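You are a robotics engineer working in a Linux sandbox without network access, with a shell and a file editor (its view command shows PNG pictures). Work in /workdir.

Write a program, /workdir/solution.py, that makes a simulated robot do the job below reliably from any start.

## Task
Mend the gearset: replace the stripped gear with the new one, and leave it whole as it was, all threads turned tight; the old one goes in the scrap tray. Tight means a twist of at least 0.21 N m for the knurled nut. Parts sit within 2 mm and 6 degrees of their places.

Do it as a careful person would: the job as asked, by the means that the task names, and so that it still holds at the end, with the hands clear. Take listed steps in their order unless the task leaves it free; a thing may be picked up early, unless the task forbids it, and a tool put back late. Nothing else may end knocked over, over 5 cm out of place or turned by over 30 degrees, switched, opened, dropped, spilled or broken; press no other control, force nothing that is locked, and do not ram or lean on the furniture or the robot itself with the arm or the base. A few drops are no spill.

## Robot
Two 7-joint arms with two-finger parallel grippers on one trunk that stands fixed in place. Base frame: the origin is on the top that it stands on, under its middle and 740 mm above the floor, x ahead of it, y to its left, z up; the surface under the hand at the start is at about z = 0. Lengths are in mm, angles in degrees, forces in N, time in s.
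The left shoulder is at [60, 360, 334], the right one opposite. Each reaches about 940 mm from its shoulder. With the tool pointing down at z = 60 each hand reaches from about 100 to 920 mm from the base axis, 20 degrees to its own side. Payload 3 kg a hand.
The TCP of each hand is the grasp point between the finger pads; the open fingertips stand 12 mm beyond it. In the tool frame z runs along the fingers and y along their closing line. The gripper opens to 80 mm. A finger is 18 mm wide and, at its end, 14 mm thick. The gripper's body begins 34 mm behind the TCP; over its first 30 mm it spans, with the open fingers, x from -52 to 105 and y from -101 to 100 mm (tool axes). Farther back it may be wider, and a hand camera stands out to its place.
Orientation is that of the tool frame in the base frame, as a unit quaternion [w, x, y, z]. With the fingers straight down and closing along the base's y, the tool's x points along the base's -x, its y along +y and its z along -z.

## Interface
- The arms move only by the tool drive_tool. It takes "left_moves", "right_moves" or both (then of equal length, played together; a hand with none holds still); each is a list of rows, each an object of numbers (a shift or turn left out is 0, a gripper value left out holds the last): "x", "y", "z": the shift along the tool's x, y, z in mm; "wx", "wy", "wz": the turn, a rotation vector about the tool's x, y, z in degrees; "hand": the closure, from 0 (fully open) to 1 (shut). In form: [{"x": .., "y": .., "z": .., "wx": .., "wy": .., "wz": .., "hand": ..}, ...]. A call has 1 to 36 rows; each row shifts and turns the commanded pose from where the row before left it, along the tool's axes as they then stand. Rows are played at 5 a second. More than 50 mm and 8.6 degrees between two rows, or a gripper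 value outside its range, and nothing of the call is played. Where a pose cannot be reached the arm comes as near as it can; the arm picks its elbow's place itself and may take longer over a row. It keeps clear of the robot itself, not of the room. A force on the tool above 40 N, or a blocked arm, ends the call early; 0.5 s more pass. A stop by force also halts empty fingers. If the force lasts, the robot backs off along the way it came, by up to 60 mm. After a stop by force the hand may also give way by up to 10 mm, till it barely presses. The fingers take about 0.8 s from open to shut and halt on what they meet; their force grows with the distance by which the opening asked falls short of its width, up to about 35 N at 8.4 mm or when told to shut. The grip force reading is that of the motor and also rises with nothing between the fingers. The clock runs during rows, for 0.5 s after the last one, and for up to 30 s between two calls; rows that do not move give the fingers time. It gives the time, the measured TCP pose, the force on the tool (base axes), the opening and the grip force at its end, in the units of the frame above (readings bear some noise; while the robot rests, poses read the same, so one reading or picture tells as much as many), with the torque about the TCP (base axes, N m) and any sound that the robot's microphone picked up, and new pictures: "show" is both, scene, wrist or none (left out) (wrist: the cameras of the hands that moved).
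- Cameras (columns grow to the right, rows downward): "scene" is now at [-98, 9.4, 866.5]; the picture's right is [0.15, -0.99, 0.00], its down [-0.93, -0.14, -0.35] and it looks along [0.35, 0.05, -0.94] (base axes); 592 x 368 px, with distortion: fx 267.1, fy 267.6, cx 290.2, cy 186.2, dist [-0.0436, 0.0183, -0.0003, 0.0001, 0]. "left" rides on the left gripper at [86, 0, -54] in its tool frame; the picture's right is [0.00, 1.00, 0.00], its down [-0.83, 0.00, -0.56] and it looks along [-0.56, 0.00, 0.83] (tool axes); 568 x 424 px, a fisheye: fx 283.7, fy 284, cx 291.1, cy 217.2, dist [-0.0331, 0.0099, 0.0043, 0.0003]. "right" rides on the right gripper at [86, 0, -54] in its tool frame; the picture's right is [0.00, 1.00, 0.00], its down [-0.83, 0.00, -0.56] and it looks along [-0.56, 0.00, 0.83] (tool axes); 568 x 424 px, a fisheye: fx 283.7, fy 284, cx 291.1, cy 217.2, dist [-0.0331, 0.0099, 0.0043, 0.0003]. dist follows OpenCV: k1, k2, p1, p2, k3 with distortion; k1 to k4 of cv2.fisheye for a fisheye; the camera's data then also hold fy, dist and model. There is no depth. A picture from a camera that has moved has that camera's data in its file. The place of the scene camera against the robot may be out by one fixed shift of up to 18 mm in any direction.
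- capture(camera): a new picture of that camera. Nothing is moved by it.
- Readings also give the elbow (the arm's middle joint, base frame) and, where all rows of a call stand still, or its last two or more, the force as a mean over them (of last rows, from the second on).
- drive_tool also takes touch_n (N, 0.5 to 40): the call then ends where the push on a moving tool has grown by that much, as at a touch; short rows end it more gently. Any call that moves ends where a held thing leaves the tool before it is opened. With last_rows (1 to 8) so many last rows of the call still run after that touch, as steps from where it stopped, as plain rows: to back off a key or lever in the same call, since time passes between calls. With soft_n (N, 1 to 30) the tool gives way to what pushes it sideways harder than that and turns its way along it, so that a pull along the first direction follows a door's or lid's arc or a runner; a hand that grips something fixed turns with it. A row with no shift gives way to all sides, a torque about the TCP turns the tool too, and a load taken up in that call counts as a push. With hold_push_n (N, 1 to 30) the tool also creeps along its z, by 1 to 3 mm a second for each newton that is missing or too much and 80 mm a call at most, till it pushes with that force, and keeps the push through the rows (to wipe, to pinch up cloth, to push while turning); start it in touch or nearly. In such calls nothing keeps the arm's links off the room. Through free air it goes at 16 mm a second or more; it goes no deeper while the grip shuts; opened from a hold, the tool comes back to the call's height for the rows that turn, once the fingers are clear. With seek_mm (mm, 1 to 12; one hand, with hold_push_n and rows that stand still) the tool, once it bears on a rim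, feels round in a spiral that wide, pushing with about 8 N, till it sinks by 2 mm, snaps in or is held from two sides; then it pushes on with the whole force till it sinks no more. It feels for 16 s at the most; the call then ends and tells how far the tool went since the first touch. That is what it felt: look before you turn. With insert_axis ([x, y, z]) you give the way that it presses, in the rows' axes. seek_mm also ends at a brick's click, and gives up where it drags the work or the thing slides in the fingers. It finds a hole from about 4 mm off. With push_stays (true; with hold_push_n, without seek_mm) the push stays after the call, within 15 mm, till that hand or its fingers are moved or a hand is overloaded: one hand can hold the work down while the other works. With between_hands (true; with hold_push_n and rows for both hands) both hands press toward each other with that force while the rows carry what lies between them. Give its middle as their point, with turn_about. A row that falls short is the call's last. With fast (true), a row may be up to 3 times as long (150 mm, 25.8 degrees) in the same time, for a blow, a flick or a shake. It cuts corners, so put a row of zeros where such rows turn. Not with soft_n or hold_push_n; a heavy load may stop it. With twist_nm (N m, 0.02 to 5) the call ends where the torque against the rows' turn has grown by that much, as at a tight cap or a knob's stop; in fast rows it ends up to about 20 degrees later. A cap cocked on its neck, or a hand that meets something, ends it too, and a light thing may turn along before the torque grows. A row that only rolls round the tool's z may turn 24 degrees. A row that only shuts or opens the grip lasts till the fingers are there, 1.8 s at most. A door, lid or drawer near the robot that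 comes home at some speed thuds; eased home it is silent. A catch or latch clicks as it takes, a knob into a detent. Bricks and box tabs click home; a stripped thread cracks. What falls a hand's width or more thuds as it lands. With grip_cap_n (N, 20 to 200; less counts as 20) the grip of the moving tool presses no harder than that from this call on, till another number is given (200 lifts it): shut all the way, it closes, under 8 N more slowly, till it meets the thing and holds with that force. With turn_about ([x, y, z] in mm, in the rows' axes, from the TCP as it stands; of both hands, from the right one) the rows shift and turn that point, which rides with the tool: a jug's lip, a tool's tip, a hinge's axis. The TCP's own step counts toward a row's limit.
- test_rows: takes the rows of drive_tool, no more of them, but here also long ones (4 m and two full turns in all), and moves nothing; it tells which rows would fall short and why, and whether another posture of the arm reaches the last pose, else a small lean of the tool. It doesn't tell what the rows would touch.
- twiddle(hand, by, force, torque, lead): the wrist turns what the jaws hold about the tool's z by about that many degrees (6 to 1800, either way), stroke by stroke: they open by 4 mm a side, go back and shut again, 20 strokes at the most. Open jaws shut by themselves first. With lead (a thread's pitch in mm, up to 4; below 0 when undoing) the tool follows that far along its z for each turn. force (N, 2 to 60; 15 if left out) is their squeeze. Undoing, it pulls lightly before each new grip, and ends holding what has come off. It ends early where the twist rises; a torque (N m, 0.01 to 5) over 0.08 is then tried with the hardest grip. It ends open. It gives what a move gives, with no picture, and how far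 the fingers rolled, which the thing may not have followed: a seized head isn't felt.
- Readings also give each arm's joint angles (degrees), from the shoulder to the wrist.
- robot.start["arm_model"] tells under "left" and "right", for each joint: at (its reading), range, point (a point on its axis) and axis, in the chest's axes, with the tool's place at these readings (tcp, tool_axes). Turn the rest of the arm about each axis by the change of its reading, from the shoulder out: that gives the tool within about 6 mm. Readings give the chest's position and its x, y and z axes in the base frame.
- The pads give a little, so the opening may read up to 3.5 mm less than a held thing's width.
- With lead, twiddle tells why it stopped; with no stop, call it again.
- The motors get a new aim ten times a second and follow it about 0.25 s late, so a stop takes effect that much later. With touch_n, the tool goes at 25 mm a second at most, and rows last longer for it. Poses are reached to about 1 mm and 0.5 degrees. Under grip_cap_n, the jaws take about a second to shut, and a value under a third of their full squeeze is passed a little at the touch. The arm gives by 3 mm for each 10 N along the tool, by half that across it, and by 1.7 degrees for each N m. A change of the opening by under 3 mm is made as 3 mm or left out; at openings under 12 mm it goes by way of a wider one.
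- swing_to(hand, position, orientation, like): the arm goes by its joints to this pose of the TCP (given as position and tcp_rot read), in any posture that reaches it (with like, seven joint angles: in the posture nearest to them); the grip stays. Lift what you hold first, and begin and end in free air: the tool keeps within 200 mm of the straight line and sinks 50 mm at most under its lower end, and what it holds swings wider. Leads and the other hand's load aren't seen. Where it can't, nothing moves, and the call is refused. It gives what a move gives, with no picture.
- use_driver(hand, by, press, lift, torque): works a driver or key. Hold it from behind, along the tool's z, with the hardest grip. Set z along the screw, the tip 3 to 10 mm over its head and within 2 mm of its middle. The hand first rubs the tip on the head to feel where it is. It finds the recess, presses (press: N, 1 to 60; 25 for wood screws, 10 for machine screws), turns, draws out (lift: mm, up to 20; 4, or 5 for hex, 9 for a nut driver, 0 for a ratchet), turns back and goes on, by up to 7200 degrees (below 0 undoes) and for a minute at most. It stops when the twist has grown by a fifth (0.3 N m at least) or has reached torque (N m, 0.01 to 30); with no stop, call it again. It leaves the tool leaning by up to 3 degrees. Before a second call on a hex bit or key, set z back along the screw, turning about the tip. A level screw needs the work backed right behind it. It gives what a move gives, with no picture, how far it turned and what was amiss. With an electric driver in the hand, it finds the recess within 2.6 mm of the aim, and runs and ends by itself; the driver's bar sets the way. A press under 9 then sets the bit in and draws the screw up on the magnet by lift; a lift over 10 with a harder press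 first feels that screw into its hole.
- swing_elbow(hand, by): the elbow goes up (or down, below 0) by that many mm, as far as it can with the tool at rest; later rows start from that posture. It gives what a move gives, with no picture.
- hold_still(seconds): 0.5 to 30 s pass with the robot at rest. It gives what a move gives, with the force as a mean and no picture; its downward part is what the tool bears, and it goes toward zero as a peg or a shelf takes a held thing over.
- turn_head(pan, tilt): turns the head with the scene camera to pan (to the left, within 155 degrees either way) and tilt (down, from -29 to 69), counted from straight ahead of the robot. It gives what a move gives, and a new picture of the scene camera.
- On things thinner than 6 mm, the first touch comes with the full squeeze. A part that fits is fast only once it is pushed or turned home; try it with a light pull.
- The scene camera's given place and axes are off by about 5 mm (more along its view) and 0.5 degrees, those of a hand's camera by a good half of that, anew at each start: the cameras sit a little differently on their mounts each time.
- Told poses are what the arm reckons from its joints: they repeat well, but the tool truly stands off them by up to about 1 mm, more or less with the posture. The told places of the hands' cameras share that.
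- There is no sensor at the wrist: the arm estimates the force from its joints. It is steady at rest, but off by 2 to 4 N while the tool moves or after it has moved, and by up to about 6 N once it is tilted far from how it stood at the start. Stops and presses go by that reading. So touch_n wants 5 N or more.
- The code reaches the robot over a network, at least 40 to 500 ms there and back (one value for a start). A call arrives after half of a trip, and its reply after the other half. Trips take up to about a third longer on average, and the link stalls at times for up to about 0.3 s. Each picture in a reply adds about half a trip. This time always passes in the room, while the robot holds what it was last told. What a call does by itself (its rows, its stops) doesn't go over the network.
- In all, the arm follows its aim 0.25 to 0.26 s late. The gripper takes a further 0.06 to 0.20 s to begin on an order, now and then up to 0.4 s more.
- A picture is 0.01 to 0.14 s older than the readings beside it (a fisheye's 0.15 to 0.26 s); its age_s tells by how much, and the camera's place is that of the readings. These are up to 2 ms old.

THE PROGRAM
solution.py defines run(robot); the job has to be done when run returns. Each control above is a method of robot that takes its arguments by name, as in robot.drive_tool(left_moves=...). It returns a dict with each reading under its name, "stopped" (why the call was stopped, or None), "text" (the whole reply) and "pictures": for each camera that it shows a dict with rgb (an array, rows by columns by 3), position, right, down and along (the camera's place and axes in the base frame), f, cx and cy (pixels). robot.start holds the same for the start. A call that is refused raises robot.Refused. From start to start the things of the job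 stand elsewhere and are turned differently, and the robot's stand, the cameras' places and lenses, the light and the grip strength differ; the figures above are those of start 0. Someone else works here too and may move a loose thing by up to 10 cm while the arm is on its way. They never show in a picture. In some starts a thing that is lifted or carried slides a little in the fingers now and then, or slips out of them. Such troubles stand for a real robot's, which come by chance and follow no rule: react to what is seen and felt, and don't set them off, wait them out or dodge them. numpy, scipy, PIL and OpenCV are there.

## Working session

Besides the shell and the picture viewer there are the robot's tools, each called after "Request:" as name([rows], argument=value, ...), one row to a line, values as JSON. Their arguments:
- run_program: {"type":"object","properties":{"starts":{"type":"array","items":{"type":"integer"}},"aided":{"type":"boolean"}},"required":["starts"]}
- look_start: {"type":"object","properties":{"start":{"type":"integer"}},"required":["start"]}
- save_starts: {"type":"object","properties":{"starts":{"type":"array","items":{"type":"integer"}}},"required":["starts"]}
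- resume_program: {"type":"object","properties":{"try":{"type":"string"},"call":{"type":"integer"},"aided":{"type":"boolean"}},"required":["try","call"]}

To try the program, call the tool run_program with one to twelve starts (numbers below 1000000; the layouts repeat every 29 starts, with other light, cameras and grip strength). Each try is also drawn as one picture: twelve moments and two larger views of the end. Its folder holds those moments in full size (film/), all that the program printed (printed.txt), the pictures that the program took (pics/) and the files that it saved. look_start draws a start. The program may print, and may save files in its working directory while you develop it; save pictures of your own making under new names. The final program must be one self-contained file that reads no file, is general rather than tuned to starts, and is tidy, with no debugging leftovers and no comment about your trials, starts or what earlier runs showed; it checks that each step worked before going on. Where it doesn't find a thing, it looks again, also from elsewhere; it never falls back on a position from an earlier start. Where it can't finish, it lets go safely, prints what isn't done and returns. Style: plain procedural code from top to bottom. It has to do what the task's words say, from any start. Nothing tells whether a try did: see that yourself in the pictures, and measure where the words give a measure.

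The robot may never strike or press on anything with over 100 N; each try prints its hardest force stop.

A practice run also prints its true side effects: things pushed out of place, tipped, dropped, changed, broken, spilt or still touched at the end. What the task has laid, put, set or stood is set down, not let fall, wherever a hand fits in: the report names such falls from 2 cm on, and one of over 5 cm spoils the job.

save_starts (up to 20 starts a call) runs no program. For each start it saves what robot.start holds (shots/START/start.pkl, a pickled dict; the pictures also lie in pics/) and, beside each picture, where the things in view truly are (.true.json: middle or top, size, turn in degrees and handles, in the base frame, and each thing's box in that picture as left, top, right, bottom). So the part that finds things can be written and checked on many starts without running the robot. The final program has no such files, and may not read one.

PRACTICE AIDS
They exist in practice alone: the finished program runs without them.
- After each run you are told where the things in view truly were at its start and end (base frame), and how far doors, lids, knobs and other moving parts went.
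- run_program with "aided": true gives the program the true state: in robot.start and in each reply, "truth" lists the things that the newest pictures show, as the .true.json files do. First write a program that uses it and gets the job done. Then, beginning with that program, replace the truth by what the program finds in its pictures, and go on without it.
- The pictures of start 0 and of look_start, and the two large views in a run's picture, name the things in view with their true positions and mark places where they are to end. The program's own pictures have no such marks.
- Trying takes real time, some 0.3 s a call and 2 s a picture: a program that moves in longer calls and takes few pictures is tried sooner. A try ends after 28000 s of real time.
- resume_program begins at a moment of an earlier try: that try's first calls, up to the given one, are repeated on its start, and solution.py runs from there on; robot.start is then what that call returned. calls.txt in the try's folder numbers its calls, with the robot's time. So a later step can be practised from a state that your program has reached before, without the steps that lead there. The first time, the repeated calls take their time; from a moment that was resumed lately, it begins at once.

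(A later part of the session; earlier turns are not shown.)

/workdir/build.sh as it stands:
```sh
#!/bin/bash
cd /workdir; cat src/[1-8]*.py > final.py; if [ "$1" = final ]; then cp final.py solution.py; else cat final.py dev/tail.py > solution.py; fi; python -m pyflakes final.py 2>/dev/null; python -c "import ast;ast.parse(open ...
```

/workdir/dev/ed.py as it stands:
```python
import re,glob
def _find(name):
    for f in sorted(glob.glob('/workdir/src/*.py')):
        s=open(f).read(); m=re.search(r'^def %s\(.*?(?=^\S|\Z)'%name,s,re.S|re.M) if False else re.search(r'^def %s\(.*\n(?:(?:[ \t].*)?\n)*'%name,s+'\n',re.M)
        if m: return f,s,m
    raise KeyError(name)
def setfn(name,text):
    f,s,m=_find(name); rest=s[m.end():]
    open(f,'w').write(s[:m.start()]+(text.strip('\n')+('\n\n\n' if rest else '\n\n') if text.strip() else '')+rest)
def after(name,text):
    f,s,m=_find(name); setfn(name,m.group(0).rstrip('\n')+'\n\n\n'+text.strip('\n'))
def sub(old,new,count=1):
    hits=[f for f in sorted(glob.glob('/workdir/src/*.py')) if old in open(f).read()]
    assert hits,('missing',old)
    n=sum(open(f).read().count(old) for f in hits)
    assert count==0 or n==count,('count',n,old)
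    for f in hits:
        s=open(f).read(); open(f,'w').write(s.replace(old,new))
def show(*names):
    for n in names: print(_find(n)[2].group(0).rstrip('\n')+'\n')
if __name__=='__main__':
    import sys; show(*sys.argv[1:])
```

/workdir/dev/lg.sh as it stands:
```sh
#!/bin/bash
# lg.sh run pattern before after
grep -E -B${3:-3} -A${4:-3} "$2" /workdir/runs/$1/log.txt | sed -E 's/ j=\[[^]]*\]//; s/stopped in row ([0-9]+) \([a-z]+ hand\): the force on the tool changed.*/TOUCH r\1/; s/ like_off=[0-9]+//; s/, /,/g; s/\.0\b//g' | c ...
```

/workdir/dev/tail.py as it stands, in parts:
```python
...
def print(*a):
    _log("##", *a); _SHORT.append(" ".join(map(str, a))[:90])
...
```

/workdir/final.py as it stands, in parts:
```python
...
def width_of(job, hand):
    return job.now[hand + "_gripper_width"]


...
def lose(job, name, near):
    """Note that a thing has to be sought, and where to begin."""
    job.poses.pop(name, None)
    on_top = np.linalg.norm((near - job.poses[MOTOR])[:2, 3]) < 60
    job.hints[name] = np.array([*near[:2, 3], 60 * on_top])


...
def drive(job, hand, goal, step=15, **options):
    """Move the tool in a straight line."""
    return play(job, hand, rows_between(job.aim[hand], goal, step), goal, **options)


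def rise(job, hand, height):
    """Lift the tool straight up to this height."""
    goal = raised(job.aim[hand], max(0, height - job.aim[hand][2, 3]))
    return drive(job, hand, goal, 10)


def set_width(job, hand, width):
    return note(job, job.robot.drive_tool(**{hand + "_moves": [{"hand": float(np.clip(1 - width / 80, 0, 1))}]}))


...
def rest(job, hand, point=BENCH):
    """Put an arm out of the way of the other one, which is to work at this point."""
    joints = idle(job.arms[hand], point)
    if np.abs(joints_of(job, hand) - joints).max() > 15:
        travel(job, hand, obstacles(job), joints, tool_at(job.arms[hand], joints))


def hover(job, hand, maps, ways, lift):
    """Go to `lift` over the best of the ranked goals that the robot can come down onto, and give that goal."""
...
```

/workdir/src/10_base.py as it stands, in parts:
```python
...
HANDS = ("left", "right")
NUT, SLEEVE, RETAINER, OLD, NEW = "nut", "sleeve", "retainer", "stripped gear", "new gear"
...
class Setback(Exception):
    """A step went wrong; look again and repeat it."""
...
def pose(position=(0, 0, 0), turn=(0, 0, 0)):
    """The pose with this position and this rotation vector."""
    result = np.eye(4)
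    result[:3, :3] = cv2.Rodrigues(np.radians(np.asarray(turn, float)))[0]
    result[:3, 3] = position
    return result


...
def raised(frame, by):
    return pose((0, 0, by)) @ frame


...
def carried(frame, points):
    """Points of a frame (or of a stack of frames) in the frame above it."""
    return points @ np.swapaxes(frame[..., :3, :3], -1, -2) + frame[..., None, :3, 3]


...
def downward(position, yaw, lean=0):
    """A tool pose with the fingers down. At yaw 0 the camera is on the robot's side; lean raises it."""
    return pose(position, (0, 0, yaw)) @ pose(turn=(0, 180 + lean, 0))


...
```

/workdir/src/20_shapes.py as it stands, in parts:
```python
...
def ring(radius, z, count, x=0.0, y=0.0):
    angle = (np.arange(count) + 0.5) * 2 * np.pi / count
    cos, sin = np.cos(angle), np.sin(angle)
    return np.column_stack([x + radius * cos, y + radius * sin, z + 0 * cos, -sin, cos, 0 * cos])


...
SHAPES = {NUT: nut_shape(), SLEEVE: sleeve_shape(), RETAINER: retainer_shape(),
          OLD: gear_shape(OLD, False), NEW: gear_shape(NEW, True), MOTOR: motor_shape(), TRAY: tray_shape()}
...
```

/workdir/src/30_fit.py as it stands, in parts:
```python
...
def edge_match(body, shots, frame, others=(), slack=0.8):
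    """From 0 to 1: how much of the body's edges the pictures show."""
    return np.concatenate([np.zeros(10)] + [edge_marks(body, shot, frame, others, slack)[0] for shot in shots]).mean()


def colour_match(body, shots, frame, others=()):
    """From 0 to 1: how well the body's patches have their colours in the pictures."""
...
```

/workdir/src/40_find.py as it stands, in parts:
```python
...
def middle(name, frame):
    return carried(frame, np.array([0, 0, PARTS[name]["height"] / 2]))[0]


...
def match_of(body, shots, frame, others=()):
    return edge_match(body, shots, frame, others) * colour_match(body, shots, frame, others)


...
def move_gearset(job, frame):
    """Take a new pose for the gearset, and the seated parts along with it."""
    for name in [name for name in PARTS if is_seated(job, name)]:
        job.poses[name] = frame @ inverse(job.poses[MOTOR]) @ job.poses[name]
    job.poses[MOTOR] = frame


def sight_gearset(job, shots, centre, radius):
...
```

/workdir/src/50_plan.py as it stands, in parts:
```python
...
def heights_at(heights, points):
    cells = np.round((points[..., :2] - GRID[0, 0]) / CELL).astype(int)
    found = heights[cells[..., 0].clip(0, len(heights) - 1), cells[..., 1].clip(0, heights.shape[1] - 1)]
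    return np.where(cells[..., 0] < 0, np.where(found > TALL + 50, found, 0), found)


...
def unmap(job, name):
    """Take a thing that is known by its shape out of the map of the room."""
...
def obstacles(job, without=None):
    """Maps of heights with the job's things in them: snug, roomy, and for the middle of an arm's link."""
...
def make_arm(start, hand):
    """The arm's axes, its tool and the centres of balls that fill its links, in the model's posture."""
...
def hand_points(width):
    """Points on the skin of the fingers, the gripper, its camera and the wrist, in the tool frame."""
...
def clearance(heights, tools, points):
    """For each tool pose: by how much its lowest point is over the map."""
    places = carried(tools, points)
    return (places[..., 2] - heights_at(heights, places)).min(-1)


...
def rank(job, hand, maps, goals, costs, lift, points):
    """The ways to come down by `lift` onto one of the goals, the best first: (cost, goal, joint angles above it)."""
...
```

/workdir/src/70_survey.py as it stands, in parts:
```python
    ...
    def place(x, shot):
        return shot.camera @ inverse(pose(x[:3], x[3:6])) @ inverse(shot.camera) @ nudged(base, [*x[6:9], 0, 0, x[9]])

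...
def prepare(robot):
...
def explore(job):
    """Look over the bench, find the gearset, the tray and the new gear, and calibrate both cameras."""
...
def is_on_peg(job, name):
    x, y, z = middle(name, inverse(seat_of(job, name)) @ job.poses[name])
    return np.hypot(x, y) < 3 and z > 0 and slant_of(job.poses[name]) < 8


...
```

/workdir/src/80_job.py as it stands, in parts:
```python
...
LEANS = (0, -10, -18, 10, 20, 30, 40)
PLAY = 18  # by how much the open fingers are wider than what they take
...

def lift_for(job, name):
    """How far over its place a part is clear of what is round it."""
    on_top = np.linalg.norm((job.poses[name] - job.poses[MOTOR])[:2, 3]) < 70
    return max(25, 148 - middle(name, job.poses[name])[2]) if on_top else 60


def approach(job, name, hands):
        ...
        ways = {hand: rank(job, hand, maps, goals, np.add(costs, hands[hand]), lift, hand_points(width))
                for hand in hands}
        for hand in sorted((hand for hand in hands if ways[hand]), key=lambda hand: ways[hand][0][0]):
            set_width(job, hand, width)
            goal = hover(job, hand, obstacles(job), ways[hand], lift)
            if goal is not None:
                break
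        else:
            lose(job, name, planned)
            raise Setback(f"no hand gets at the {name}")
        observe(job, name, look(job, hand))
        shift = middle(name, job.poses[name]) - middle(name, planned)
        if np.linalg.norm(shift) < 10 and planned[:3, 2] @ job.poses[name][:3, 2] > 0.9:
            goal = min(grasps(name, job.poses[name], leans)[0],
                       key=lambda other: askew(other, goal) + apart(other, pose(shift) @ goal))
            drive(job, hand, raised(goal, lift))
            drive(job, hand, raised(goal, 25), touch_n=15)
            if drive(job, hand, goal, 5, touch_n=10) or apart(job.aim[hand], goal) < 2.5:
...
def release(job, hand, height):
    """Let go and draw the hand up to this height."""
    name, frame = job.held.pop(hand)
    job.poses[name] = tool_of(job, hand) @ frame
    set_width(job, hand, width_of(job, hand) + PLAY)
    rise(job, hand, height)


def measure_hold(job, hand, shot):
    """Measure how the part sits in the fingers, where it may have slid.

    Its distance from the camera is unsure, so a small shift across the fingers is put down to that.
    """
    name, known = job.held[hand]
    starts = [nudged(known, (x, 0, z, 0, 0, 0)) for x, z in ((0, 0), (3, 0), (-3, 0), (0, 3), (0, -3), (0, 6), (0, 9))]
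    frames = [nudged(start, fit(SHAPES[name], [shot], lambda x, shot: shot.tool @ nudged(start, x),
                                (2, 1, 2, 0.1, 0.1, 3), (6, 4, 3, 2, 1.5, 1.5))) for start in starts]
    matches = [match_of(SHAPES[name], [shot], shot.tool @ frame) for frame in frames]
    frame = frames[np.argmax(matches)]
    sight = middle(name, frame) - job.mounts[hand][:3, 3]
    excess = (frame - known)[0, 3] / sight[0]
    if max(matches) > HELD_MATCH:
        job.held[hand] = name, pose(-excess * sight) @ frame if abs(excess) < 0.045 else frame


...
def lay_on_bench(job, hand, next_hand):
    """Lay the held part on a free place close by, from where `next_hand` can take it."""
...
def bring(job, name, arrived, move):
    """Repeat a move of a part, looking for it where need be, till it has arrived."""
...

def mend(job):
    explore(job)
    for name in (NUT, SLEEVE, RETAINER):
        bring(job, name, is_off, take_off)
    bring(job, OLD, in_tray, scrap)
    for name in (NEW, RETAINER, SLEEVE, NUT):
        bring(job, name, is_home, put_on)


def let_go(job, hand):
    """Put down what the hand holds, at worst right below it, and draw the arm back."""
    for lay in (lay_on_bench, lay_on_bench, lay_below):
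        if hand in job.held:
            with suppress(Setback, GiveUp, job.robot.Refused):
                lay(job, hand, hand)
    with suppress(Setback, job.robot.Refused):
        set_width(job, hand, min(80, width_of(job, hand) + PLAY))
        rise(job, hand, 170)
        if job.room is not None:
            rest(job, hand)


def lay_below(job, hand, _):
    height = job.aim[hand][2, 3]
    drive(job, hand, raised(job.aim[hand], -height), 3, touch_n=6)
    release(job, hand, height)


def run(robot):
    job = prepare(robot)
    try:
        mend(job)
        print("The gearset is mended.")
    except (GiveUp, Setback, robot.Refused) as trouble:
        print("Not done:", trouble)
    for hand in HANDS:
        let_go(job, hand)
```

```bash
cd /workdir; python - <<'EOF'
exec(open('dev/ed.py').read().split("if __name__")[0])
after('lift_for','''def drag(job, name):
    """Press the shut fingertips on a part that no hand can grip, and draw it to a more open place."""
    maps, points, frame = obstacles(job, name), hand_points(0), job.poses[name]
    top = np.array([*middle(name, frame)[:2], carried(frame, SHAPES[name].edges[:, :3])[:, 2].max()])
    goals = np.array([downward(top + (0, 0, 11), yaw, lean) for yaw in range(0, 360, 15) for lean in LEANS])
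    room = ndimage.distance_transform_edt(maps.snug < 30)
    for pull in sorted(ring(70, 0, 24)[:, :3], key=lambda pull: -heights_at(room, top + pull)):
        way = np.linspace(0, pull, 8)
        clear = np.min([clearance(maps.snug, pose(step) @ goals, points) for step in way], 0) > 0
        if not clear.any() or heights_at(maps.snug, top + way).max() > top[2] - 10:
            continue
        for hand in HANDS:
            set_width(job, hand, 0)
            ways = rank(job, hand, maps, goals[clear], np.zeros(clear.sum()), 60, points)
            goal = hover(job, hand, obstacles(job), ways, 60)
            if goal is not None:
                if drive(job, hand, raised(goal, 14), 8, touch_n=10):
                    drive(job, hand, raised(goal, -10), 2, touch_n=6)
                    drive(job, hand, pose(pull) @ job.aim[hand], 4, touch_n=20)
                rise(job, hand, goal[2, 3] + 60)
                job.poses[name] = pose(pull) @ frame
                return
''')
sub('''            lose(job, name, planned)
            raise Setback(f"no hand gets at the {name}")''','''            if not is_on_peg(job, name):
                drag(job, name)
            lose(job, name, job.poses[name])
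            raise Setback(f"no hand gets at the {name}")''')
sub('''        job.poses[name] = frame
        unmap(job, name)
''','''        job.poses[name] = frame
        if heights_at(job.room, frame[:3, 3]) >= 20:
            unmap(job, name)
''')
setfn('mend','''def mend(job):
    explore(job)
    while job.steps:
        bring(job, *job.steps[0][1:])
        del job.steps[0]
''')
setfn('let_go','''def let_go(job, hand):
    """Put down what the hand holds, at worst right below it, and draw the arm back."""
    troubles = (Setback, GiveUp, job.robot.Refused)
    for _ in range(2):
        with suppress(*troubles):
            if hand in job.held:
                lay_on_bench(job, hand, hand)
    with suppress(*troubles):
        if hand in job.held:
            drive(job, hand, raised(job.aim[hand], -job.aim[hand][2, 3]), 3, touch_n=6)
            release(job, hand, 170)
    with suppress(*troubles):
        set_width(job, hand, min(80, width_of(job, hand) + PLAY))
        rise(job, hand, 170)
        if job.room is not None:
            rest(job, hand)
''')
setfn('lay_below','')
setfn('run','''def run(robot):
    job = prepare(robot)
    try:
        mend(job)
        print("The gearset is mended.")
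    except (GiveUp, Setback, robot.Refused) as trouble:
        print(f"Stopped, as {trouble}. Not done:", ", ".join(f"{verb} the {name}" for verb, name, _, _ in job.steps))
    finally:
        for hand in HANDS:
            let_go(job, hand)
''')
sub('''def mend(job):
    explore(job)
''','''def mend(job):
    job.steps = [("take off", name, is_off, take_off) for name in (NUT, SLEEVE, RETAINER)]
    job.steps += [("scrap", OLD, in_tray, scrap)]
    job.steps += [("put on", name, is_home, put_on) for name in (NEW, RETAINER, SLEEVE, NUT)]
    explore(job)
''')
EOF
./build.sh; tail -50 src/80_job.py; awk 'length>120{print FILENAME":"FNR": "$0}' src/*.py
```

```text
1886 final.py
                lay_on_bench(job, hand, job.worker)
            if name not in job.poses:
                search(job, name)
            if arrived(job, name):
                return
            move(job, name)
        except Setback as trouble:
            print("Setback:", trouble)
    raise GiveUp(f"the {name} could not be brought to its place")


def mend(job):
    job.steps = [("take off", name, is_off, take_off) for name in (NUT, SLEEVE, RETAINER)]
    job.steps += [("scrap", OLD, in_tray, scrap)]
    job.steps += [("put on", name, is_home, put_on) for name in (NEW, RETAINER, SLEEVE, NUT)]
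    explore(job)
    while job.steps:
        bring(job, *job.steps[0][1:])
        del job.steps[0]


def let_go(job, hand):
    """Put down what the hand holds, at worst right below it, and draw the arm back."""
    troubles = (Setback, GiveUp, job.robot.Refused)
    for _ in range(2):
        with suppress(*troubles):
            if hand in job.held:
                lay_on_bench(job, hand, hand)
    with suppress(*troubles):
        if hand in job.held:
            drive(job, hand, raised(job.aim[hand], -job.aim[hand][2, 3]), 3, touch_n=6)
            release(job, hand, 170)
    with suppress(*troubles):
        set_width(job, hand, min(80, width_of(job, hand) + PLAY))
        rise(job, hand, 170)
        if job.room is not None:
            rest(job, hand)


def run(robot):
    job = prepare(robot)
    try:
        mend(job)
        print("The gearset is mended.")
    except (GiveUp, Setback, robot.Refused) as trouble:
        print(f"Stopped, as {trouble}. Not done:", ", ".join(f"{verb} the {name}" for verb, name, _, _ in job.steps))
    finally:
        for hand in HANDS:
            let_go(job, hand)

src/40_find.py:193:     guesses.sort(key=lambda guess: -edge_match(body, shots, guess, others, 1.5) * colour_match(body, shots, guess, others))
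src/40_find.py:198:     """The match and pose of a part that may lie in any way near `centre`: on the bench, on a thing or on the gearset."""
src/60_move.py:97:         reply = job.robot.swing_to(hand=hand, position=goal[:3, 3].tolist(), orientation=[w, x, y, z], like=joints.tolist())
src/70_survey.py:56:                           pin=0, phase=0.0, tight=False, failed=[], arms={hand: make_arm(robot.start, hand) for hand in HANDS})
src/80_job.py:183:     return rank(job, hand, maps, np.vstack(goals), np.concatenate(totals), lift, hand_points(width_of(job, hand) + PLAY))
```

```bash
cd /workdir; python - <<'EOF'
exec(open('dev/ed.py').read().split("if __name__")[0])
sub('''    guesses.sort(key=lambda guess: -edge_match(body, shots, guess, others, 1.5) * colour_match(body, shots, guess, others))
''','''    guesses.sort(key=lambda guess: -match_of(body, shots, guess, others, 1.5))
''')
setfn('match_of','''def match_of(body, shots, frame, others=(), slack=0.8):
    return edge_match(body, shots, frame, others, slack) * colour_match(body, shots, frame, others)
''')
sub('''"""The match and pose of a part that may lie in any way near `centre`: on the bench, on a thing or on the gearset."""''','''"""The match and pose of a part that may lie in any way near `centre`, on the bench or on top of something."""''')
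sub('''        reply = job.robot.swing_to(hand=hand, position=goal[:3, 3].tolist(), orientation=[w, x, y, z], like=joints.tolist())
''','''        reply = job.robot.swing_to(hand=hand, position=goal[:3, 3].tolist(), orientation=[w, x, y, z],
                                   like=joints.tolist())
''')
sub('''                          pin=0, phase=0.0, tight=False, failed=[], arms={hand: make_arm(robot.start, hand) for hand in HANDS})
''','''                          pin=0, phase=0.0, tight=False, failed=[])
    job.arms = {hand: make_arm(robot.start, hand) for hand in HANDS}
''')
sub('''    return rank(job, hand, maps, np.vstack(goals), np.concatenate(totals), lift, hand_points(width_of(job, hand) + PLAY))
''','''    points = hand_points(width_of(job, hand) + PLAY)
    return rank(job, hand, maps, np.vstack(goals), np.concatenate(totals), lift, points)
''')
EOF
sed -i -e :a -e '/^\n*$/{$d;N;ba' -e '}' src/80_job.py; ./build.sh; rm -rf dev/src_v22; cp -r src dev/src_v22
```

```text
1888 final.py
```

Request:
run_program(starts=[100,101,102,103,104,105,106,107,108,109,110,111])

```text
start 100: the program ran to its end; ended at 836 s after 356 calls; force stops 0; side effects: none; picture: runs/022_start100/film.png
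truly, at the start (base frame, mm): new gear middle [39.0, -87.0, 7.0], turned -10.0 degrees; planet gear middle [213.0, -21.0, 72.0], turned -90.0 degrees; planet gear middle [213.0, 41.0, 72.0], turned -90.0 degrees; retainer plate middle [186.0, 10.0, 87.0], turned -90.0 degrees; knurled nut middle [195.0, 10.0, 117.0], turned -90.0 degrees; stripped gear middle [159.0, 10.0, 72.0], turned -90.0 degrees; scrap top [190.0, 228.0, 4.0], turned -106.0 degrees; lid middle [640.0, 370.0, 153.0], turned -90.0 degrees; lubricant can middle [640.0, 370.0, 81.0], turned -90.0 degrees; gear leaflet middle [377.0, -13.0, 133.0], turned -90.0 degrees
truly, at the end (base frame, mm): new gear middle [159.0, 10.0, 72.0], turned -120.0 degrees; planet gear middle [213.0, -21.0, 72.0], turned -90.0 degrees; planet gear middle [213.0, 41.0, 72.0], turned -90.0 degrees; retainer plate middle [199.0, 18.0, 87.0], turned 150.0 degrees; spacer sleeve middle [195.0, 10.0, 103.0], turned 19.0 degrees; knurled nut middle [195.0, 10.0, 117.0], turned 69.0 degrees; stripped gear middle [188.0, 228.0, 11.0], turned -135.0 degrees; scrap top [190.0, 228.0, 4.0], turned -106.0 degrees; lid middle [640.0, 370.0, 153.0], turned -90.0 degrees; lubricant can middle [640.0, 370.0, 81.0], turned -90.0 degrees; yellow parts bin middle [572.0, -458.0, 63.0], turned -87.0 degrees
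The gearset is mended. cpu 95

start 101: the program ran to its end; ended at 880 s after 334 calls; force stops 0; side effects: none; picture: runs/022_start101/film.png
truly, at the start (base frame, mm): new gear middle [120.0, -52.0, 7.0], turned 43.0 degrees; planet gear middle [263.0, -21.0, 72.0], turned -90.0 degrees; planet gear middle [263.0, 41.0, 72.0], turned -90.0 degrees; retainer plate middle [236.0, 10.0, 87.0], turned -90.0 degrees; spacer sleeve middle [245.0, 10.0, 103.0], turned -90.0 degrees; knurled nut middle [245.0, 10.0, 117.0], turned -90.0 degrees; stripped gear middle [209.0, 10.0, 72.0], turned -90.0 degrees; scrap top [118.0, 135.0, 4.0], turned -117.0 degrees; lid middle [690.0, 370.0, 153.0], turned -90.0 degrees; lubricant can middle [690.0, 370.0, 81.0], turned -90.0 degrees; gear leaflet middle [521.0, -108.0, 133.0], turned -101.0 degrees
truly, at the end (base frame, mm): new gear middle [209.0, 10.0, 72.0], turned -104.0 degrees; planet gear middle [263.0, -21.0, 72.0], turned -90.0 degrees; planet gear middle [263.0, 41.0, 72.0], turned -90.0 degrees; retainer plate middle [236.0, 10.0, 87.0], turned -90.0 degrees; spacer sleeve middle [245.0, 10.0, 103.0], turned -103.0 degrees; knurled nut middle [245.0, 10.0, 117.0], turned -104.0 degrees; stripped gear middle [121.0, 134.0, 11.0], turned -90.0 degrees; scrap top [118.0, 135.0, 4.0], turned -117.0 degrees; lid middle [690.0, 370.0, 153.0], turned -90.0 degrees; lubricant can middle [690.0, 370.0, 81.0], turned -90.0 degrees; yellow parts bin middle [620.0, -460.0, 63.0], turned -87.0 degrees
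Setback: the retainer slipped from the fingers | The gearset is mended. cpu 111

start 102: the program ran to its end; ended at 818 s after 395 calls; force stops 5, the hardest at 56 N; side effects: none; picture: runs/022_start102/film.png
truly, at the start (base frame, mm): new gear middle [252.0, -193.0, 7.0], turned -94.0 degrees; planet gear middle [263.0, 29.0, 72.0], turned -90.0 degrees; planet gear middle [263.0, 91.0, 72.0], turned -90.0 degrees; retainer plate middle [236.0, 60.0, 87.0], turned -90.0 degrees; spacer sleeve middle [245.0, 60.0, 103.0], turned -90.0 degrees; knurled nut middle [245.0, 60.0, 117.0], turned -90.0 degrees; stripped gear middle [209.0, 60.0, 72.0], turned -90.0 degrees; scrap top [211.0, 239.0, 4.0], turned -98.0 degrees; gear leaflet middle [427.0, -30.0, 133.0], turned -90.0 degrees; lid middle [690.0, 420.0, 153.0], turned -90.0 degrees; lubricant can middle [690.0, 420.0, 81.0], turned -90.0 degrees
truly, at the end (base frame, mm): new gear middle [209.0, 60.0, 72.0], turned -165.0 degrees; planet gear middle [263.0, 29.0, 72.0], turned -90.0 degrees; planet gear middle [263.0, 91.0, 72.0], turned -90.0 degrees; retainer plate middle [236.0, 60.0, 87.0], turned -90.0 degrees; spacer sleeve middle [245.0, 60.0, 103.0], turned 18.0 degrees; knurled nut middle [245.0, 60.0, 117.0], turned -107.0 degrees; stripped gear middle [215.0, 238.0, 11.0], turned -120.0 degrees; scrap top [211.0, 239.0, 4.0], turned -98.0 degrees; lid middle [690.0, 420.0, 153.0], turned -90.0 degrees; lubricant can middle [690.0, 420.0, 81.0], turned -90.0 degrees; yellow parts bin middle [620.0, -410.0, 63.0], turned -87.0 degrees
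The gearset is mended. cpu 116

start 103: the program ran to its end; ended at 812 s after 338 calls; force stops 1, the hardest at 40 N; side effects: none; picture: runs/022_start103/film.png
truly, at the start (base frame, mm): new gear middle [80.0, -72.0, 7.0], turned -66.0 degrees; planet gear middle [263.0, -71.0, 72.0], turned -90.0 degrees; planet gear middle [263.0, -9.0, 72.0], turned -90.0 degrees; retainer plate middle [236.0, -40.0, 87.0], turned -90.0 degrees; spacer sleeve middle [245.0, -40.0, 103.0], turned -90.0 degrees; knurled nut middle [245.0, -40.0, 117.0], turned -90.0 degrees; stripped gear middle [209.0, -40.0, 72.0], turned -90.0 degrees; scrap top [168.0, 144.0, 4.0], turned -87.0 degrees; lid middle [690.0, 320.0, 153.0], turned -90.0 degrees; lubricant can middle [690.0, 320.0, 81.0], turned -90.0 degrees; gear leaflet middle [479.0, -31.0, 133.0], turned -90.0 degrees
truly, at the end (base frame, mm): new gear middle [209.0, -40.0, 72.0], turned -31.0 degrees; planet gear middle [263.0, -71.0, 72.0], turned -90.0 degrees; planet gear middle [263.0, -9.0, 72.0], turned -90.0 degrees; retainer plate middle [236.0, -40.0, 87.0], turned -90.0 degrees; spacer sleeve middle [245.0, -40.0, 103.0], turned -122.0 degrees; knurled nut middle [245.0, -40.0, 117.0], turned -68.0 degrees; stripped gear middle [169.0, 144.0, 11.0], turned -60.0 degrees; scrap top [168.0, 144.0, 4.0], turned -87.0 degrees; lid middle [690.0, 320.0, 153.0], turned -90.0 degrees; lubricant can middle [690.0, 320.0, 81.0], turned -90.0 degrees; yellow parts bin middle [620.0, -510.0, 63.0], turned -87.0 degrees
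The gearset is mended. cpu 80

start 104: the program ran to its end; ended at 746 s after 340 calls; force stops 0; side effects: none; picture: runs/022_start104/film.png
truly, at the start (base frame, mm): new gear middle [95.0, -120.0, 7.0], turned 27.0 degrees; planet gear middle [213.0, -21.0, 72.0], turned -90.0 degrees; planet gear middle [213.0, 41.0, 72.0], turned -90.0 degrees; retainer plate middle [186.0, 10.0, 87.0], turned -90.0 degrees; knurled nut middle [195.0, 10.0, 117.0], turned -90.0 degrees; stripped gear middle [159.0, 10.0, 72.0], turned -90.0 degrees; scrap top [90.0, 196.0, 4.0], turned -58.0 degrees; lid middle [640.0, 370.0, 153.0], turned -90.0 degrees; lubricant can middle [640.0, 370.0, 81.0], turned -90.0 degrees; yellow parts bin middle [572.0, -458.0, 63.0], turned -87.0 degrees
truly, at the end (base frame, mm): new gear middle [159.0, 10.0, 72.0], turned -164.0 degrees; planet gear middle [213.0, -21.0, 72.0], turned -90.0 degrees; planet gear middle [213.0, 41.0, 72.0], turned -90.0 degrees; retainer plate middle [186.0, 10.0, 87.0], turned -90.0 degrees; spacer sleeve middle [195.0, 10.0, 103.0], turned 146.0 degrees; knurled nut middle [195.0, 10.0, 117.0], turned -140.0 degrees; stripped gear middle [91.0, 198.0, 11.0], turned 150.0 degrees; scrap top [90.0, 196.0, 4.0], turned -58.0 degrees; lid middle [640.0, 370.0, 153.0], turned -90.0 degrees; lubricant can middle [640.0, 370.0, 81.0], turned -90.0 degrees; yellow parts bin middle [572.0, -458.0, 63.0], turned -87.0 degrees
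The gearset is mended. cpu 81

start 105: the program ran to its end; ended at 721 s after 318 calls; force stops 0; side effects: none; picture: runs/022_start105/film.png
truly, at the start (base frame, mm): new gear middle [257.0, -165.0, 7.0], turned -42.0 degrees; planet gear middle [263.0, -21.0, 72.0], turned -90.0 degrees; planet gear middle [263.0, 41.0, 72.0], turned -90.0 degrees; retainer plate middle [236.0, 10.0, 87.0], turned -90.0 degrees; knurled nut middle [245.0, 10.0, 117.0], turned -90.0 degrees; stripped gear middle [209.0, 10.0, 72.0], turned -90.0 degrees; scrap top [118.0, 161.0, 4.0], turned -71.0 degrees; lid middle [690.0, 370.0, 153.0], turned -90.0 degrees; lubricant can middle [690.0, 370.0, 81.0], turned -90.0 degrees; gear leaflet middle [519.0, -79.0, 133.0], turned -101.0 degrees; yellow parts bin middle [620.0, -460.0, 63.0], turned -87.0 degrees
truly, at the end (base frame, mm): new gear middle [209.0, 10.0, 72.0], turned 14.0 degrees; planet gear middle [263.0, -21.0, 72.0], turned -90.0 degrees; planet gear middle [263.0, 41.0, 72.0], turned -90.0 degrees; retainer plate middle [236.0, 10.0, 87.0], turned -90.0 degrees; spacer sleeve middle [245.0, 10.0, 103.0], turned -57.0 degrees; knurled nut middle [245.0, 10.0, 117.0], turned -77.0 degrees; stripped gear middle [120.0, 162.0, 11.0], turned -105.0 degrees; scrap top [118.0, 161.0, 4.0], turned -71.0 degrees; lid middle [690.0, 370.0, 153.0], turned -90.0 degrees; lubricant can middle [690.0, 370.0, 81.0], turned -90.0 degrees; yellow parts bin middle [620.0, -460.0, 63.0], turned -87.0 degrees
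The gearset is mended. cpu 77

start 106: the program ran to its end; ended at 850 s after 357 calls; force stops 0; side effects: none; picture: runs/022_start106/film.png
truly, at the start (base frame, mm): new gear middle [365.0, -45.0, 7.0], turned -161.0 degrees; planet gear middle [263.0, -71.0, 72.0], turned -90.0 degrees; planet gear middle [263.0, -9.0, 72.0], turned -90.0 degrees; retainer plate middle [236.0, -40.0, 87.0], turned -90.0 degrees; spacer sleeve middle [245.0, -40.0, 103.0], turned -90.0 degrees; knurled nut middle [245.0, -40.0, 117.0], turned -90.0 degrees; stripped gear middle [209.0, -40.0, 72.0], turned -90.0 degrees; scrap top [283.0, 183.0, 4.0], turned -110.0 degrees; gear leaflet middle [538.0, 59.0, 133.0], turned -89.0 degrees; lid middle [690.0, 320.0, 153.0], turned -90.0 degrees; lubricant can middle [690.0, 320.0, 81.0], turned -90.0 degrees; yellow parts bin middle [620.0, -510.0, 63.0], turned -87.0 degrees; scrap tray middle [283.0, 183.0, 14.0], turned -110.0 degrees
truly, at the end (base frame, mm): new gear middle [209.0, -40.0, 72.0], turned -165.0 degrees; planet gear middle [263.0, -71.0, 72.0], turned -90.0 degrees; planet gear middle [263.0, -9.0, 72.0], turned -90.0 degrees; retainer plate middle [236.0, -40.0, 87.0], turned -91.0 degrees; spacer sleeve middle [245.0, -40.0, 103.0], turned -67.0 degrees; knurled nut middle [245.0, -40.0, 117.0], turned -170.0 degrees; stripped gear middle [288.0, 181.0, 11.0], turned -105.0 degrees; scrap top [283.0, 183.0, 4.0], turned -110.0 degrees; lid middle [690.0, 320.0, 153.0], turned -90.0 degrees; lubricant can middle [690.0, 320.0, 81.0], turned -90.0 degrees; yellow parts bin middle [620.0, -510.0, 63.0], turned -87.0 degrees
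Setback: the nut slipped from the fingers | The gearset is mended. cpu 96

start 107: the program ran to its end; ended at 912 s after 447 calls; force stops 0; side effects: none; picture: runs/022_start107/film.png
truly, at the start (base frame, mm): new gear middle [294.0, -178.0, 7.0], turned -54.0 degrees; planet gear middle [263.0, -21.0, 72.0], turned -90.0 degrees; planet gear middle [263.0, 41.0, 72.0], turned -90.0 degrees; retainer plate middle [236.0, 10.0, 87.0], turned -90.0 degrees; spacer sleeve middle [245.0, 10.0, 103.0], turned -90.0 degrees; knurled nut middle [245.0, 10.0, 117.0], turned -90.0 degrees; stripped gear middle [209.0, 10.0, 72.0], turned -90.0 degrees; scrap top [114.0, 176.0, 4.0], turned -73.0 degrees; gear leaflet middle [523.0, -82.0, 133.0], turned -99.0 degrees; lid middle [690.0, 370.0, 153.0], turned -90.0 degrees; lubricant can middle [690.0, 370.0, 81.0], turned -90.0 degrees; yellow parts bin middle [620.0, -460.0, 63.0], turned -87.0 degrees
truly, at the end (base frame, mm): new gear middle [294.0, -178.0, 7.0], turned -54.0 degrees; planet gear middle [263.0, -21.0, 72.0], turned -90.0 degrees; planet gear middle [263.0, 41.0, 72.0], turned -90.0 degrees; retainer plate middle [370.0, 230.0, 8.0], turned -91.0 degrees; spacer sleeve middle [279.0, 170.0, 8.0], turned -75.0 degrees; knurled nut middle [339.0, 150.0, 7.0], turned -88.0 degrees; stripped gear middle [378.0, 71.0, 7.0], turned -171.0 degrees; scrap top [114.0, 176.0, 4.0], turned -73.0 degrees; lid middle [690.0, 370.0, 153.0], turned -90.0 degrees; yellow parts bin middle [620.0, -460.0, 63.0], turned -87.0 degrees
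Setback: the stripped gear slipped from the fingers | Setback: something is in the way under the stripped gear | Setback: the stripped gear slipped from the fingers | Setback: the stripped gear is not where it was | Setback: the stripped gear slipped from the fingers | Stopped, as the stripped gear could not be brought to its place. Not done: scrap the strip cpu 166

start 108: the program ran to its end; ended at 1034 s after 436 calls; force stops 0; side effects: none; picture: runs/022_start108/film.png
truly, at the start (base frame, mm): new gear middle [218.0, -360.0, 7.0], turned 59.0 degrees; planet gear middle [213.0, -171.0, 72.0], turned -90.0 degrees; planet gear middle [213.0, -108.0, 72.0], turned -90.0 degrees; retainer plate middle [186.0, -140.0, 87.0], turned -90.0 degrees; spacer sleeve middle [195.0, -140.0, 103.0], turned -90.0 degrees; knurled nut middle [195.0, -140.0, 117.0], turned -90.0 degrees; stripped gear middle [159.0, -140.0, 72.0], turned -90.0 degrees; scrap top [144.0, 40.0, 4.0], turned -76.0 degrees; gear leaflet middle [405.0, -103.0, 133.0], turned -99.0 degrees; lid middle [640.0, 220.0, 153.0], turned -90.0 degrees; lubricant can middle [640.0, 220.0, 81.0], turned -90.0 degrees; yellow parts bin middle [570.0, -610.0, 63.0], turned -87.0 degrees; enamel mug middle [185.0, -510.0, 40.0], turned -177.0 degrees
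truly, at the end (base frame, mm): new gear middle [159.0, -140.0, 72.0], turned -135.0 degrees; planet gear middle [213.0, -171.0, 72.0], turned -90.0 degrees; planet gear middle [213.0, -109.0, 72.0], turned -90.0 degrees; retainer plate middle [200.0, -133.0, 87.0], turned 150.0 degrees; spacer sleeve middle [195.0, -140.0, 103.0], turned -106.0 degrees; knurled nut middle [195.0, -140.0, 117.0], turned 101.0 degrees; stripped gear middle [127.0, 83.0, 11.0], turned -98.0 degrees; scrap top [110.0, 101.0, 4.0], turned -49.0 degrees; lid middle [640.0, 220.0, 153.0], turned -90.0 degrees; lubricant can middle [640.0, 220.0, 81.0], turned -90.0 degrees
Setback: the retainer slipped from the fingers | Setback: no hand gets at the retainer | The gearset is mended. cpu 195

start 109: the program ran to its end; ended at 730 s after 332 calls; force stops 0; side effects: none; picture: runs/022_start109/film.png
truly, at the start (base frame, mm): new gear middle [113.0, -135.0, 7.0], turned 135.0 degrees; planet gear middle [263.0, -71.0, 72.0], turned -90.0 degrees; planet gear middle [263.0, -9.0, 72.0], turned -90.0 degrees; retainer plate middle [236.0, -40.0, 87.0], turned -90.0 degrees; spacer sleeve middle [245.0, -40.0, 103.0], turned -90.0 degrees; knurled nut middle [245.0, -40.0, 117.0], turned -90.0 degrees; stripped gear middle [209.0, -40.0, 72.0], turned -90.0 degrees; scrap top [255.0, 160.0, 4.0], turned -88.0 degrees; lid middle [690.0, 320.0, 153.0], turned -90.0 degrees; gear leaflet middle [528.0, -170.0, 133.0], turned -77.0 degrees; lubricant can middle [690.0, 320.0, 81.0], turned -90.0 degrees; scrap tray middle [255.0, 160.0, 14.0], turned -88.0 degrees
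truly, at the end (base frame, mm): new gear middle [209.0, -40.0, 72.0], turned -150.0 degrees; planet gear middle [263.0, -71.0, 72.0], turned -90.0 degrees; planet gear middle [263.0, -9.0, 72.0], turned -90.0 degrees; retainer plate middle [236.0, -40.0, 87.0], turned -90.0 degrees; spacer sleeve middle [245.0, -40.0, 103.0], turned -134.0 degrees; knurled nut middle [245.0, -40.0, 117.0], turned 57.0 degrees; stripped gear middle [265.0, 161.0, 11.0], turned -105.0 degrees; scrap top [255.0, 160.0, 4.0], turned -88.0 degrees; lid middle [690.0, 320.0, 153.0], turned -90.0 degrees; gear leaflet middle [528.0, -170.0, 133.0], turned -77.0 degrees; lubricant can middle [690.0, 320.0, 81.0], turned -90.0 degrees; yellow parts bin middle [620.0, -510.0, 63.0], turned -87.0 degrees
Setback: the retainer slipped from the fingers | The gearset is mended. cpu 97

start 110: the program ran to its end; ended at 809 s after 333 calls; force stops 0; side effects: none; picture: runs/022_start110/film.png
truly, at the start (base frame, mm): new gear middle [354.0, -166.0, 7.0], turned 14.0 degrees; planet gear middle [263.0, -121.0, 72.0], turned -90.0 degrees; planet gear middle [263.0, -59.0, 72.0], turned -90.0 degrees; retainer plate middle [236.0, -90.0, 87.0], turned -90.0 degrees; spacer sleeve middle [245.0, -90.0, 103.0], turned -90.0 degrees; knurled nut middle [245.0, -90.0, 117.0], turned -90.0 degrees; stripped gear middle [209.0, -90.0, 72.0], turned -90.0 degrees; scrap top [330.0, 117.0, 4.0], turned -90.0 degrees; gear leaflet middle [554.0, -138.0, 133.0], turned -105.0 degrees; lid middle [690.0, 270.0, 153.0], turned -90.0 degrees; yellow parts bin middle [620.0, -560.0, 63.0], turned -87.0 degrees; enamel mug middle [235.0, -460.0, 40.0], turned -177.0 degrees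; scrap tray middle [330.0, 117.0, 14.0], turned -90.0 degrees; lubricant can middle [690.0, 270.0, 81.0], turned -90.0 degrees
truly, at the end (base frame, mm): new gear middle [209.0, -90.0, 72.0], turned 0.0 degrees; planet gear middle [263.0, -121.0, 72.0], turned -90.0 degrees; planet gear middle [263.0, -59.0, 72.0], turned -90.0 degrees; retainer plate middle [236.0, -90.0, 87.0], turned -90.0 degrees; spacer sleeve middle [245.0, -90.0, 103.0], turned -91.0 degrees; knurled nut middle [245.0, -90.0, 117.0], turned -80.0 degrees; stripped gear middle [334.0, 117.0, 11.0], turned -60.0 degrees; scrap top [330.0, 117.0, 4.0], turned -90.0 degrees; lid middle [690.0, 270.0, 153.0], turned -90.0 degrees; gear leaflet middle [554.0, -138.0, 133.0], turned -105.0 degrees; lubricant can middle [690.0, 270.0, 81.0], turned -90.0 degrees
Setback: the fingers did not close on the retainer | The gearset is mended. cpu 94

start 111: the program ran to its end; ended at 765 s after 349 calls; force stops 0; side effects: none; picture: runs/022_start111/film.png
truly, at the start (base frame, mm): new gear middle [130.0, -161.0, 7.0], turned -157.0 degrees; planet gear middle [263.0, -71.0, 72.0], turned -90.0 degrees; planet gear middle [263.0, -8.0, 72.0], turned -90.0 degrees; retainer plate middle [236.0, -40.0, 87.0], turned -90.0 degrees; spacer sleeve middle [245.0, -40.0, 103.0], turned -90.0 degrees; knurled nut middle [245.0, -40.0, 117.0], turned -90.0 degrees; stripped gear middle [209.0, -40.0, 72.0], turned -90.0 degrees; scrap top [199.0, 169.0, 4.0], turned -100.0 degrees; lid middle [690.0, 320.0, 153.0], turned -90.0 degrees; lubricant can middle [690.0, 320.0, 81.0], turned -90.0 degrees; yellow parts bin middle [620.0, -510.0, 63.0], turned -87.0 degrees
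truly, at the end (base frame, mm): new gear middle [209.0, -40.0, 72.0], turned -60.0 degrees; planet gear middle [263.0, -71.0, 72.0], turned -90.0 degrees; planet gear middle [263.0, -8.0, 72.0], turned -90.0 degrees; retainer plate middle [249.0, -32.0, 87.0], turned 150.0 degrees; spacer sleeve middle [245.0, -40.0, 103.0], turned -31.0 degrees; knurled nut middle [245.0, -40.0, 117.0], turned -67.0 degrees; stripped gear middle [198.0, 169.0, 11.0], turned -75.0 degrees; scrap top [199.0, 169.0, 4.0], turned -100.0 degrees; lid middle [690.0, 320.0, 153.0], turned -90.0 degrees; lubricant can middle [690.0, 320.0, 81.0], turned -90.0 degrees; yellow parts bin middle [620.0, -510.0, 63.0], turned -87.0 degrees
The gearset is mended. cpu 103
```

```bash
cd /workdir; for s in 101 106 108 109; do echo == $s; dev/lg.sh 022_start$s "slipped" 4 0 170; done; echo == 110; dev/lg.sh 022_start110 "did not close" 8 8 150; echo; echo == 107; grep -nE "^##|inspect" runs/022_start107/log.txt | cut -c1-150
```

```text
== 101
167 drive r t=378 p=[245.1,10,121.4] w=45.5 F=[-0,-1,0] {'touch_n': 15} 
168 drive r t=380 p=[245.2,10,97] w=45.5 F=[1,-1,-0] {'touch_n': 10} 
169 drive r t=382 p=[245,9.8,96.5] w=27.3 F=[1,-0,0]  
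170 drive r t=384 p=[244.6,9.3,122.8] w=11.5 F=[0,-0,-1]  stopped in row 5 (right hand): the held thing left the tool; the commanded pose is now the measured one
## Setback: the retainer slipped from the fingers
== 106
134 drive l t=262 p=[244.5,-39.5,156] w=31.7 F=[1,-0,-1]  
   > rank left 14400->552 cost 38 at [320,-190,13]
135 swing r t=265 p=[468.6,-376.9,483.6] w=79.9 F=[2,-1,-2]  
136 swing l t=266 p=[287.8,-141.7,118.3] w=0 F=[-0,1,2]  stopped (left hand): the held thing left the tool; the commanded pose is now the measured one
## Setback: the nut slipped from the fingers
== 108
176 drive l t=336 p=[195.6,-139.8,96.8] w=27.4 F=[-1,0,-0]  
177 drive l t=338 p=[195.5,-139.5,157.3] w=27.4 F=[0,1,-3]  
   > rank left 14400->812 cost 90 at [420,230,17]
178 swing l t=349 p=[196.3,-58.6,157.5] w=0 F=[0,1,-1]  stopped (left hand): the held thing left the tool; the commanded pose is now the measured one
## Setback: the retainer slipped from the fingers
== 109
225 drive l t=402 p=[379.4,149.2,41.6] w=45.6 F=[-1,-1,-0] {'touch_n': 15} 
226 drive l t=404 p=[379.4,149.5,16.8] w=45.6 F=[0,1,-1] {'touch_n': 10} 
227 drive l t=406 p=[379.3,149.5,16.7] w=27.3 F=[0,0,-0]  
228 drive l t=407 p=[378.9,149.7,60.3] w=0 F=[-0,0,1]  stopped in row 5 (left hand): the held thing left the tool; the commanded pose is now the measured one
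## Setback: the retainer slipped from the fingers
== 110
   > best_fit retainer m=0.61 [300.8,-270.4,0] yaw 4.4 tilt 0 true None
   > best_fit retainer m=0.61 [300.7,-270.4,0.1] yaw 4.4 tilt 0 true None
225 drive l t=468 p=[300.4,-270.4,76.9] w=45.4 F=[-2,0,-3]  
226 drive l t=471 p=[300.2,-270,41.8] w=45.4 F=[-1,2,-0] {'touch_n': 15} 
227 drive l t=472 p=[301.2,-270.2,16.4] w=45.4 F=[-1,-1,-1] {'touch_n': 10} 
228 drive l t=474 p=[301.2,-270.2,16.6] w=0 F=[0,0,-1]  
229 drive l t=476 p=[301.1,-270.2,16.5] w=44.6 F=[-0,-0,-1]  
230 drive l t=478 p=[300.6,-269.9,77.4] w=44.6 F=[-1,1,-1]  
## Setback: the fingers did not close on the retainer
   > rank left 108->229 cost 1 at [276,-273,112]
   > rank right 108->71 cost 45 at [327,-257,112]
231 drive l t=480 p=[300.6,-270,77.2] w=79.9 F=[-1,1,-2]  
232 swing l t=482 p=[275.6,-272.3,111.9] w=79.9 F=[-0,1,1]  
234 drive l t=483 p=[275.8,-272.3,111.8] w=79.9 F=[-0,1,0] {'show': 'wrist'} 
   > rank left 108->227 cost 2 at [298,-245,112]
   > rank right 108->71 cost 69 at [384,-220,211]
235 drive l t=485 p=[275.8,-272.3,111.9] w=79.9 F=[-0,1,0]  

== 107
216:## Setback: the stripped gear slipped from the fingers
246:   > inspect stripped gear at [209.0, 10.0, 60.0] True [209.2, 10.6, 65.0] yaw 61.3 tilt 2.6 true None
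266:## Setback: something is in the way under the stripped gear
310:## Setback: the stripped gear slipped from the fingers
344:   > inspect stripped gear at [359.0, 71.0, 0.0] True [356.3, 78.8, -0.2] yaw 0.2 tilt 5.0 true None
423:## Setback: the stripped gear is not where it was
454:   > inspect stripped gear at [360.0, 69.0, 0.0] True [395.7, 108.8, 0.3] yaw 0.1 tilt 0.0 true None
559:## Setback: the stripped gear slipped from the fingers
586:   > inspect stripped gear at [380.0, 69.0, 0.0] True [384.3, 73.7, -0.2] yaw 0.0 tilt 0.0 true None
608:## Stopped, as the stripped gear could not be brought to its place. Not done: scrap the stripped gear, put on the new gear, put on the retainer, p
```

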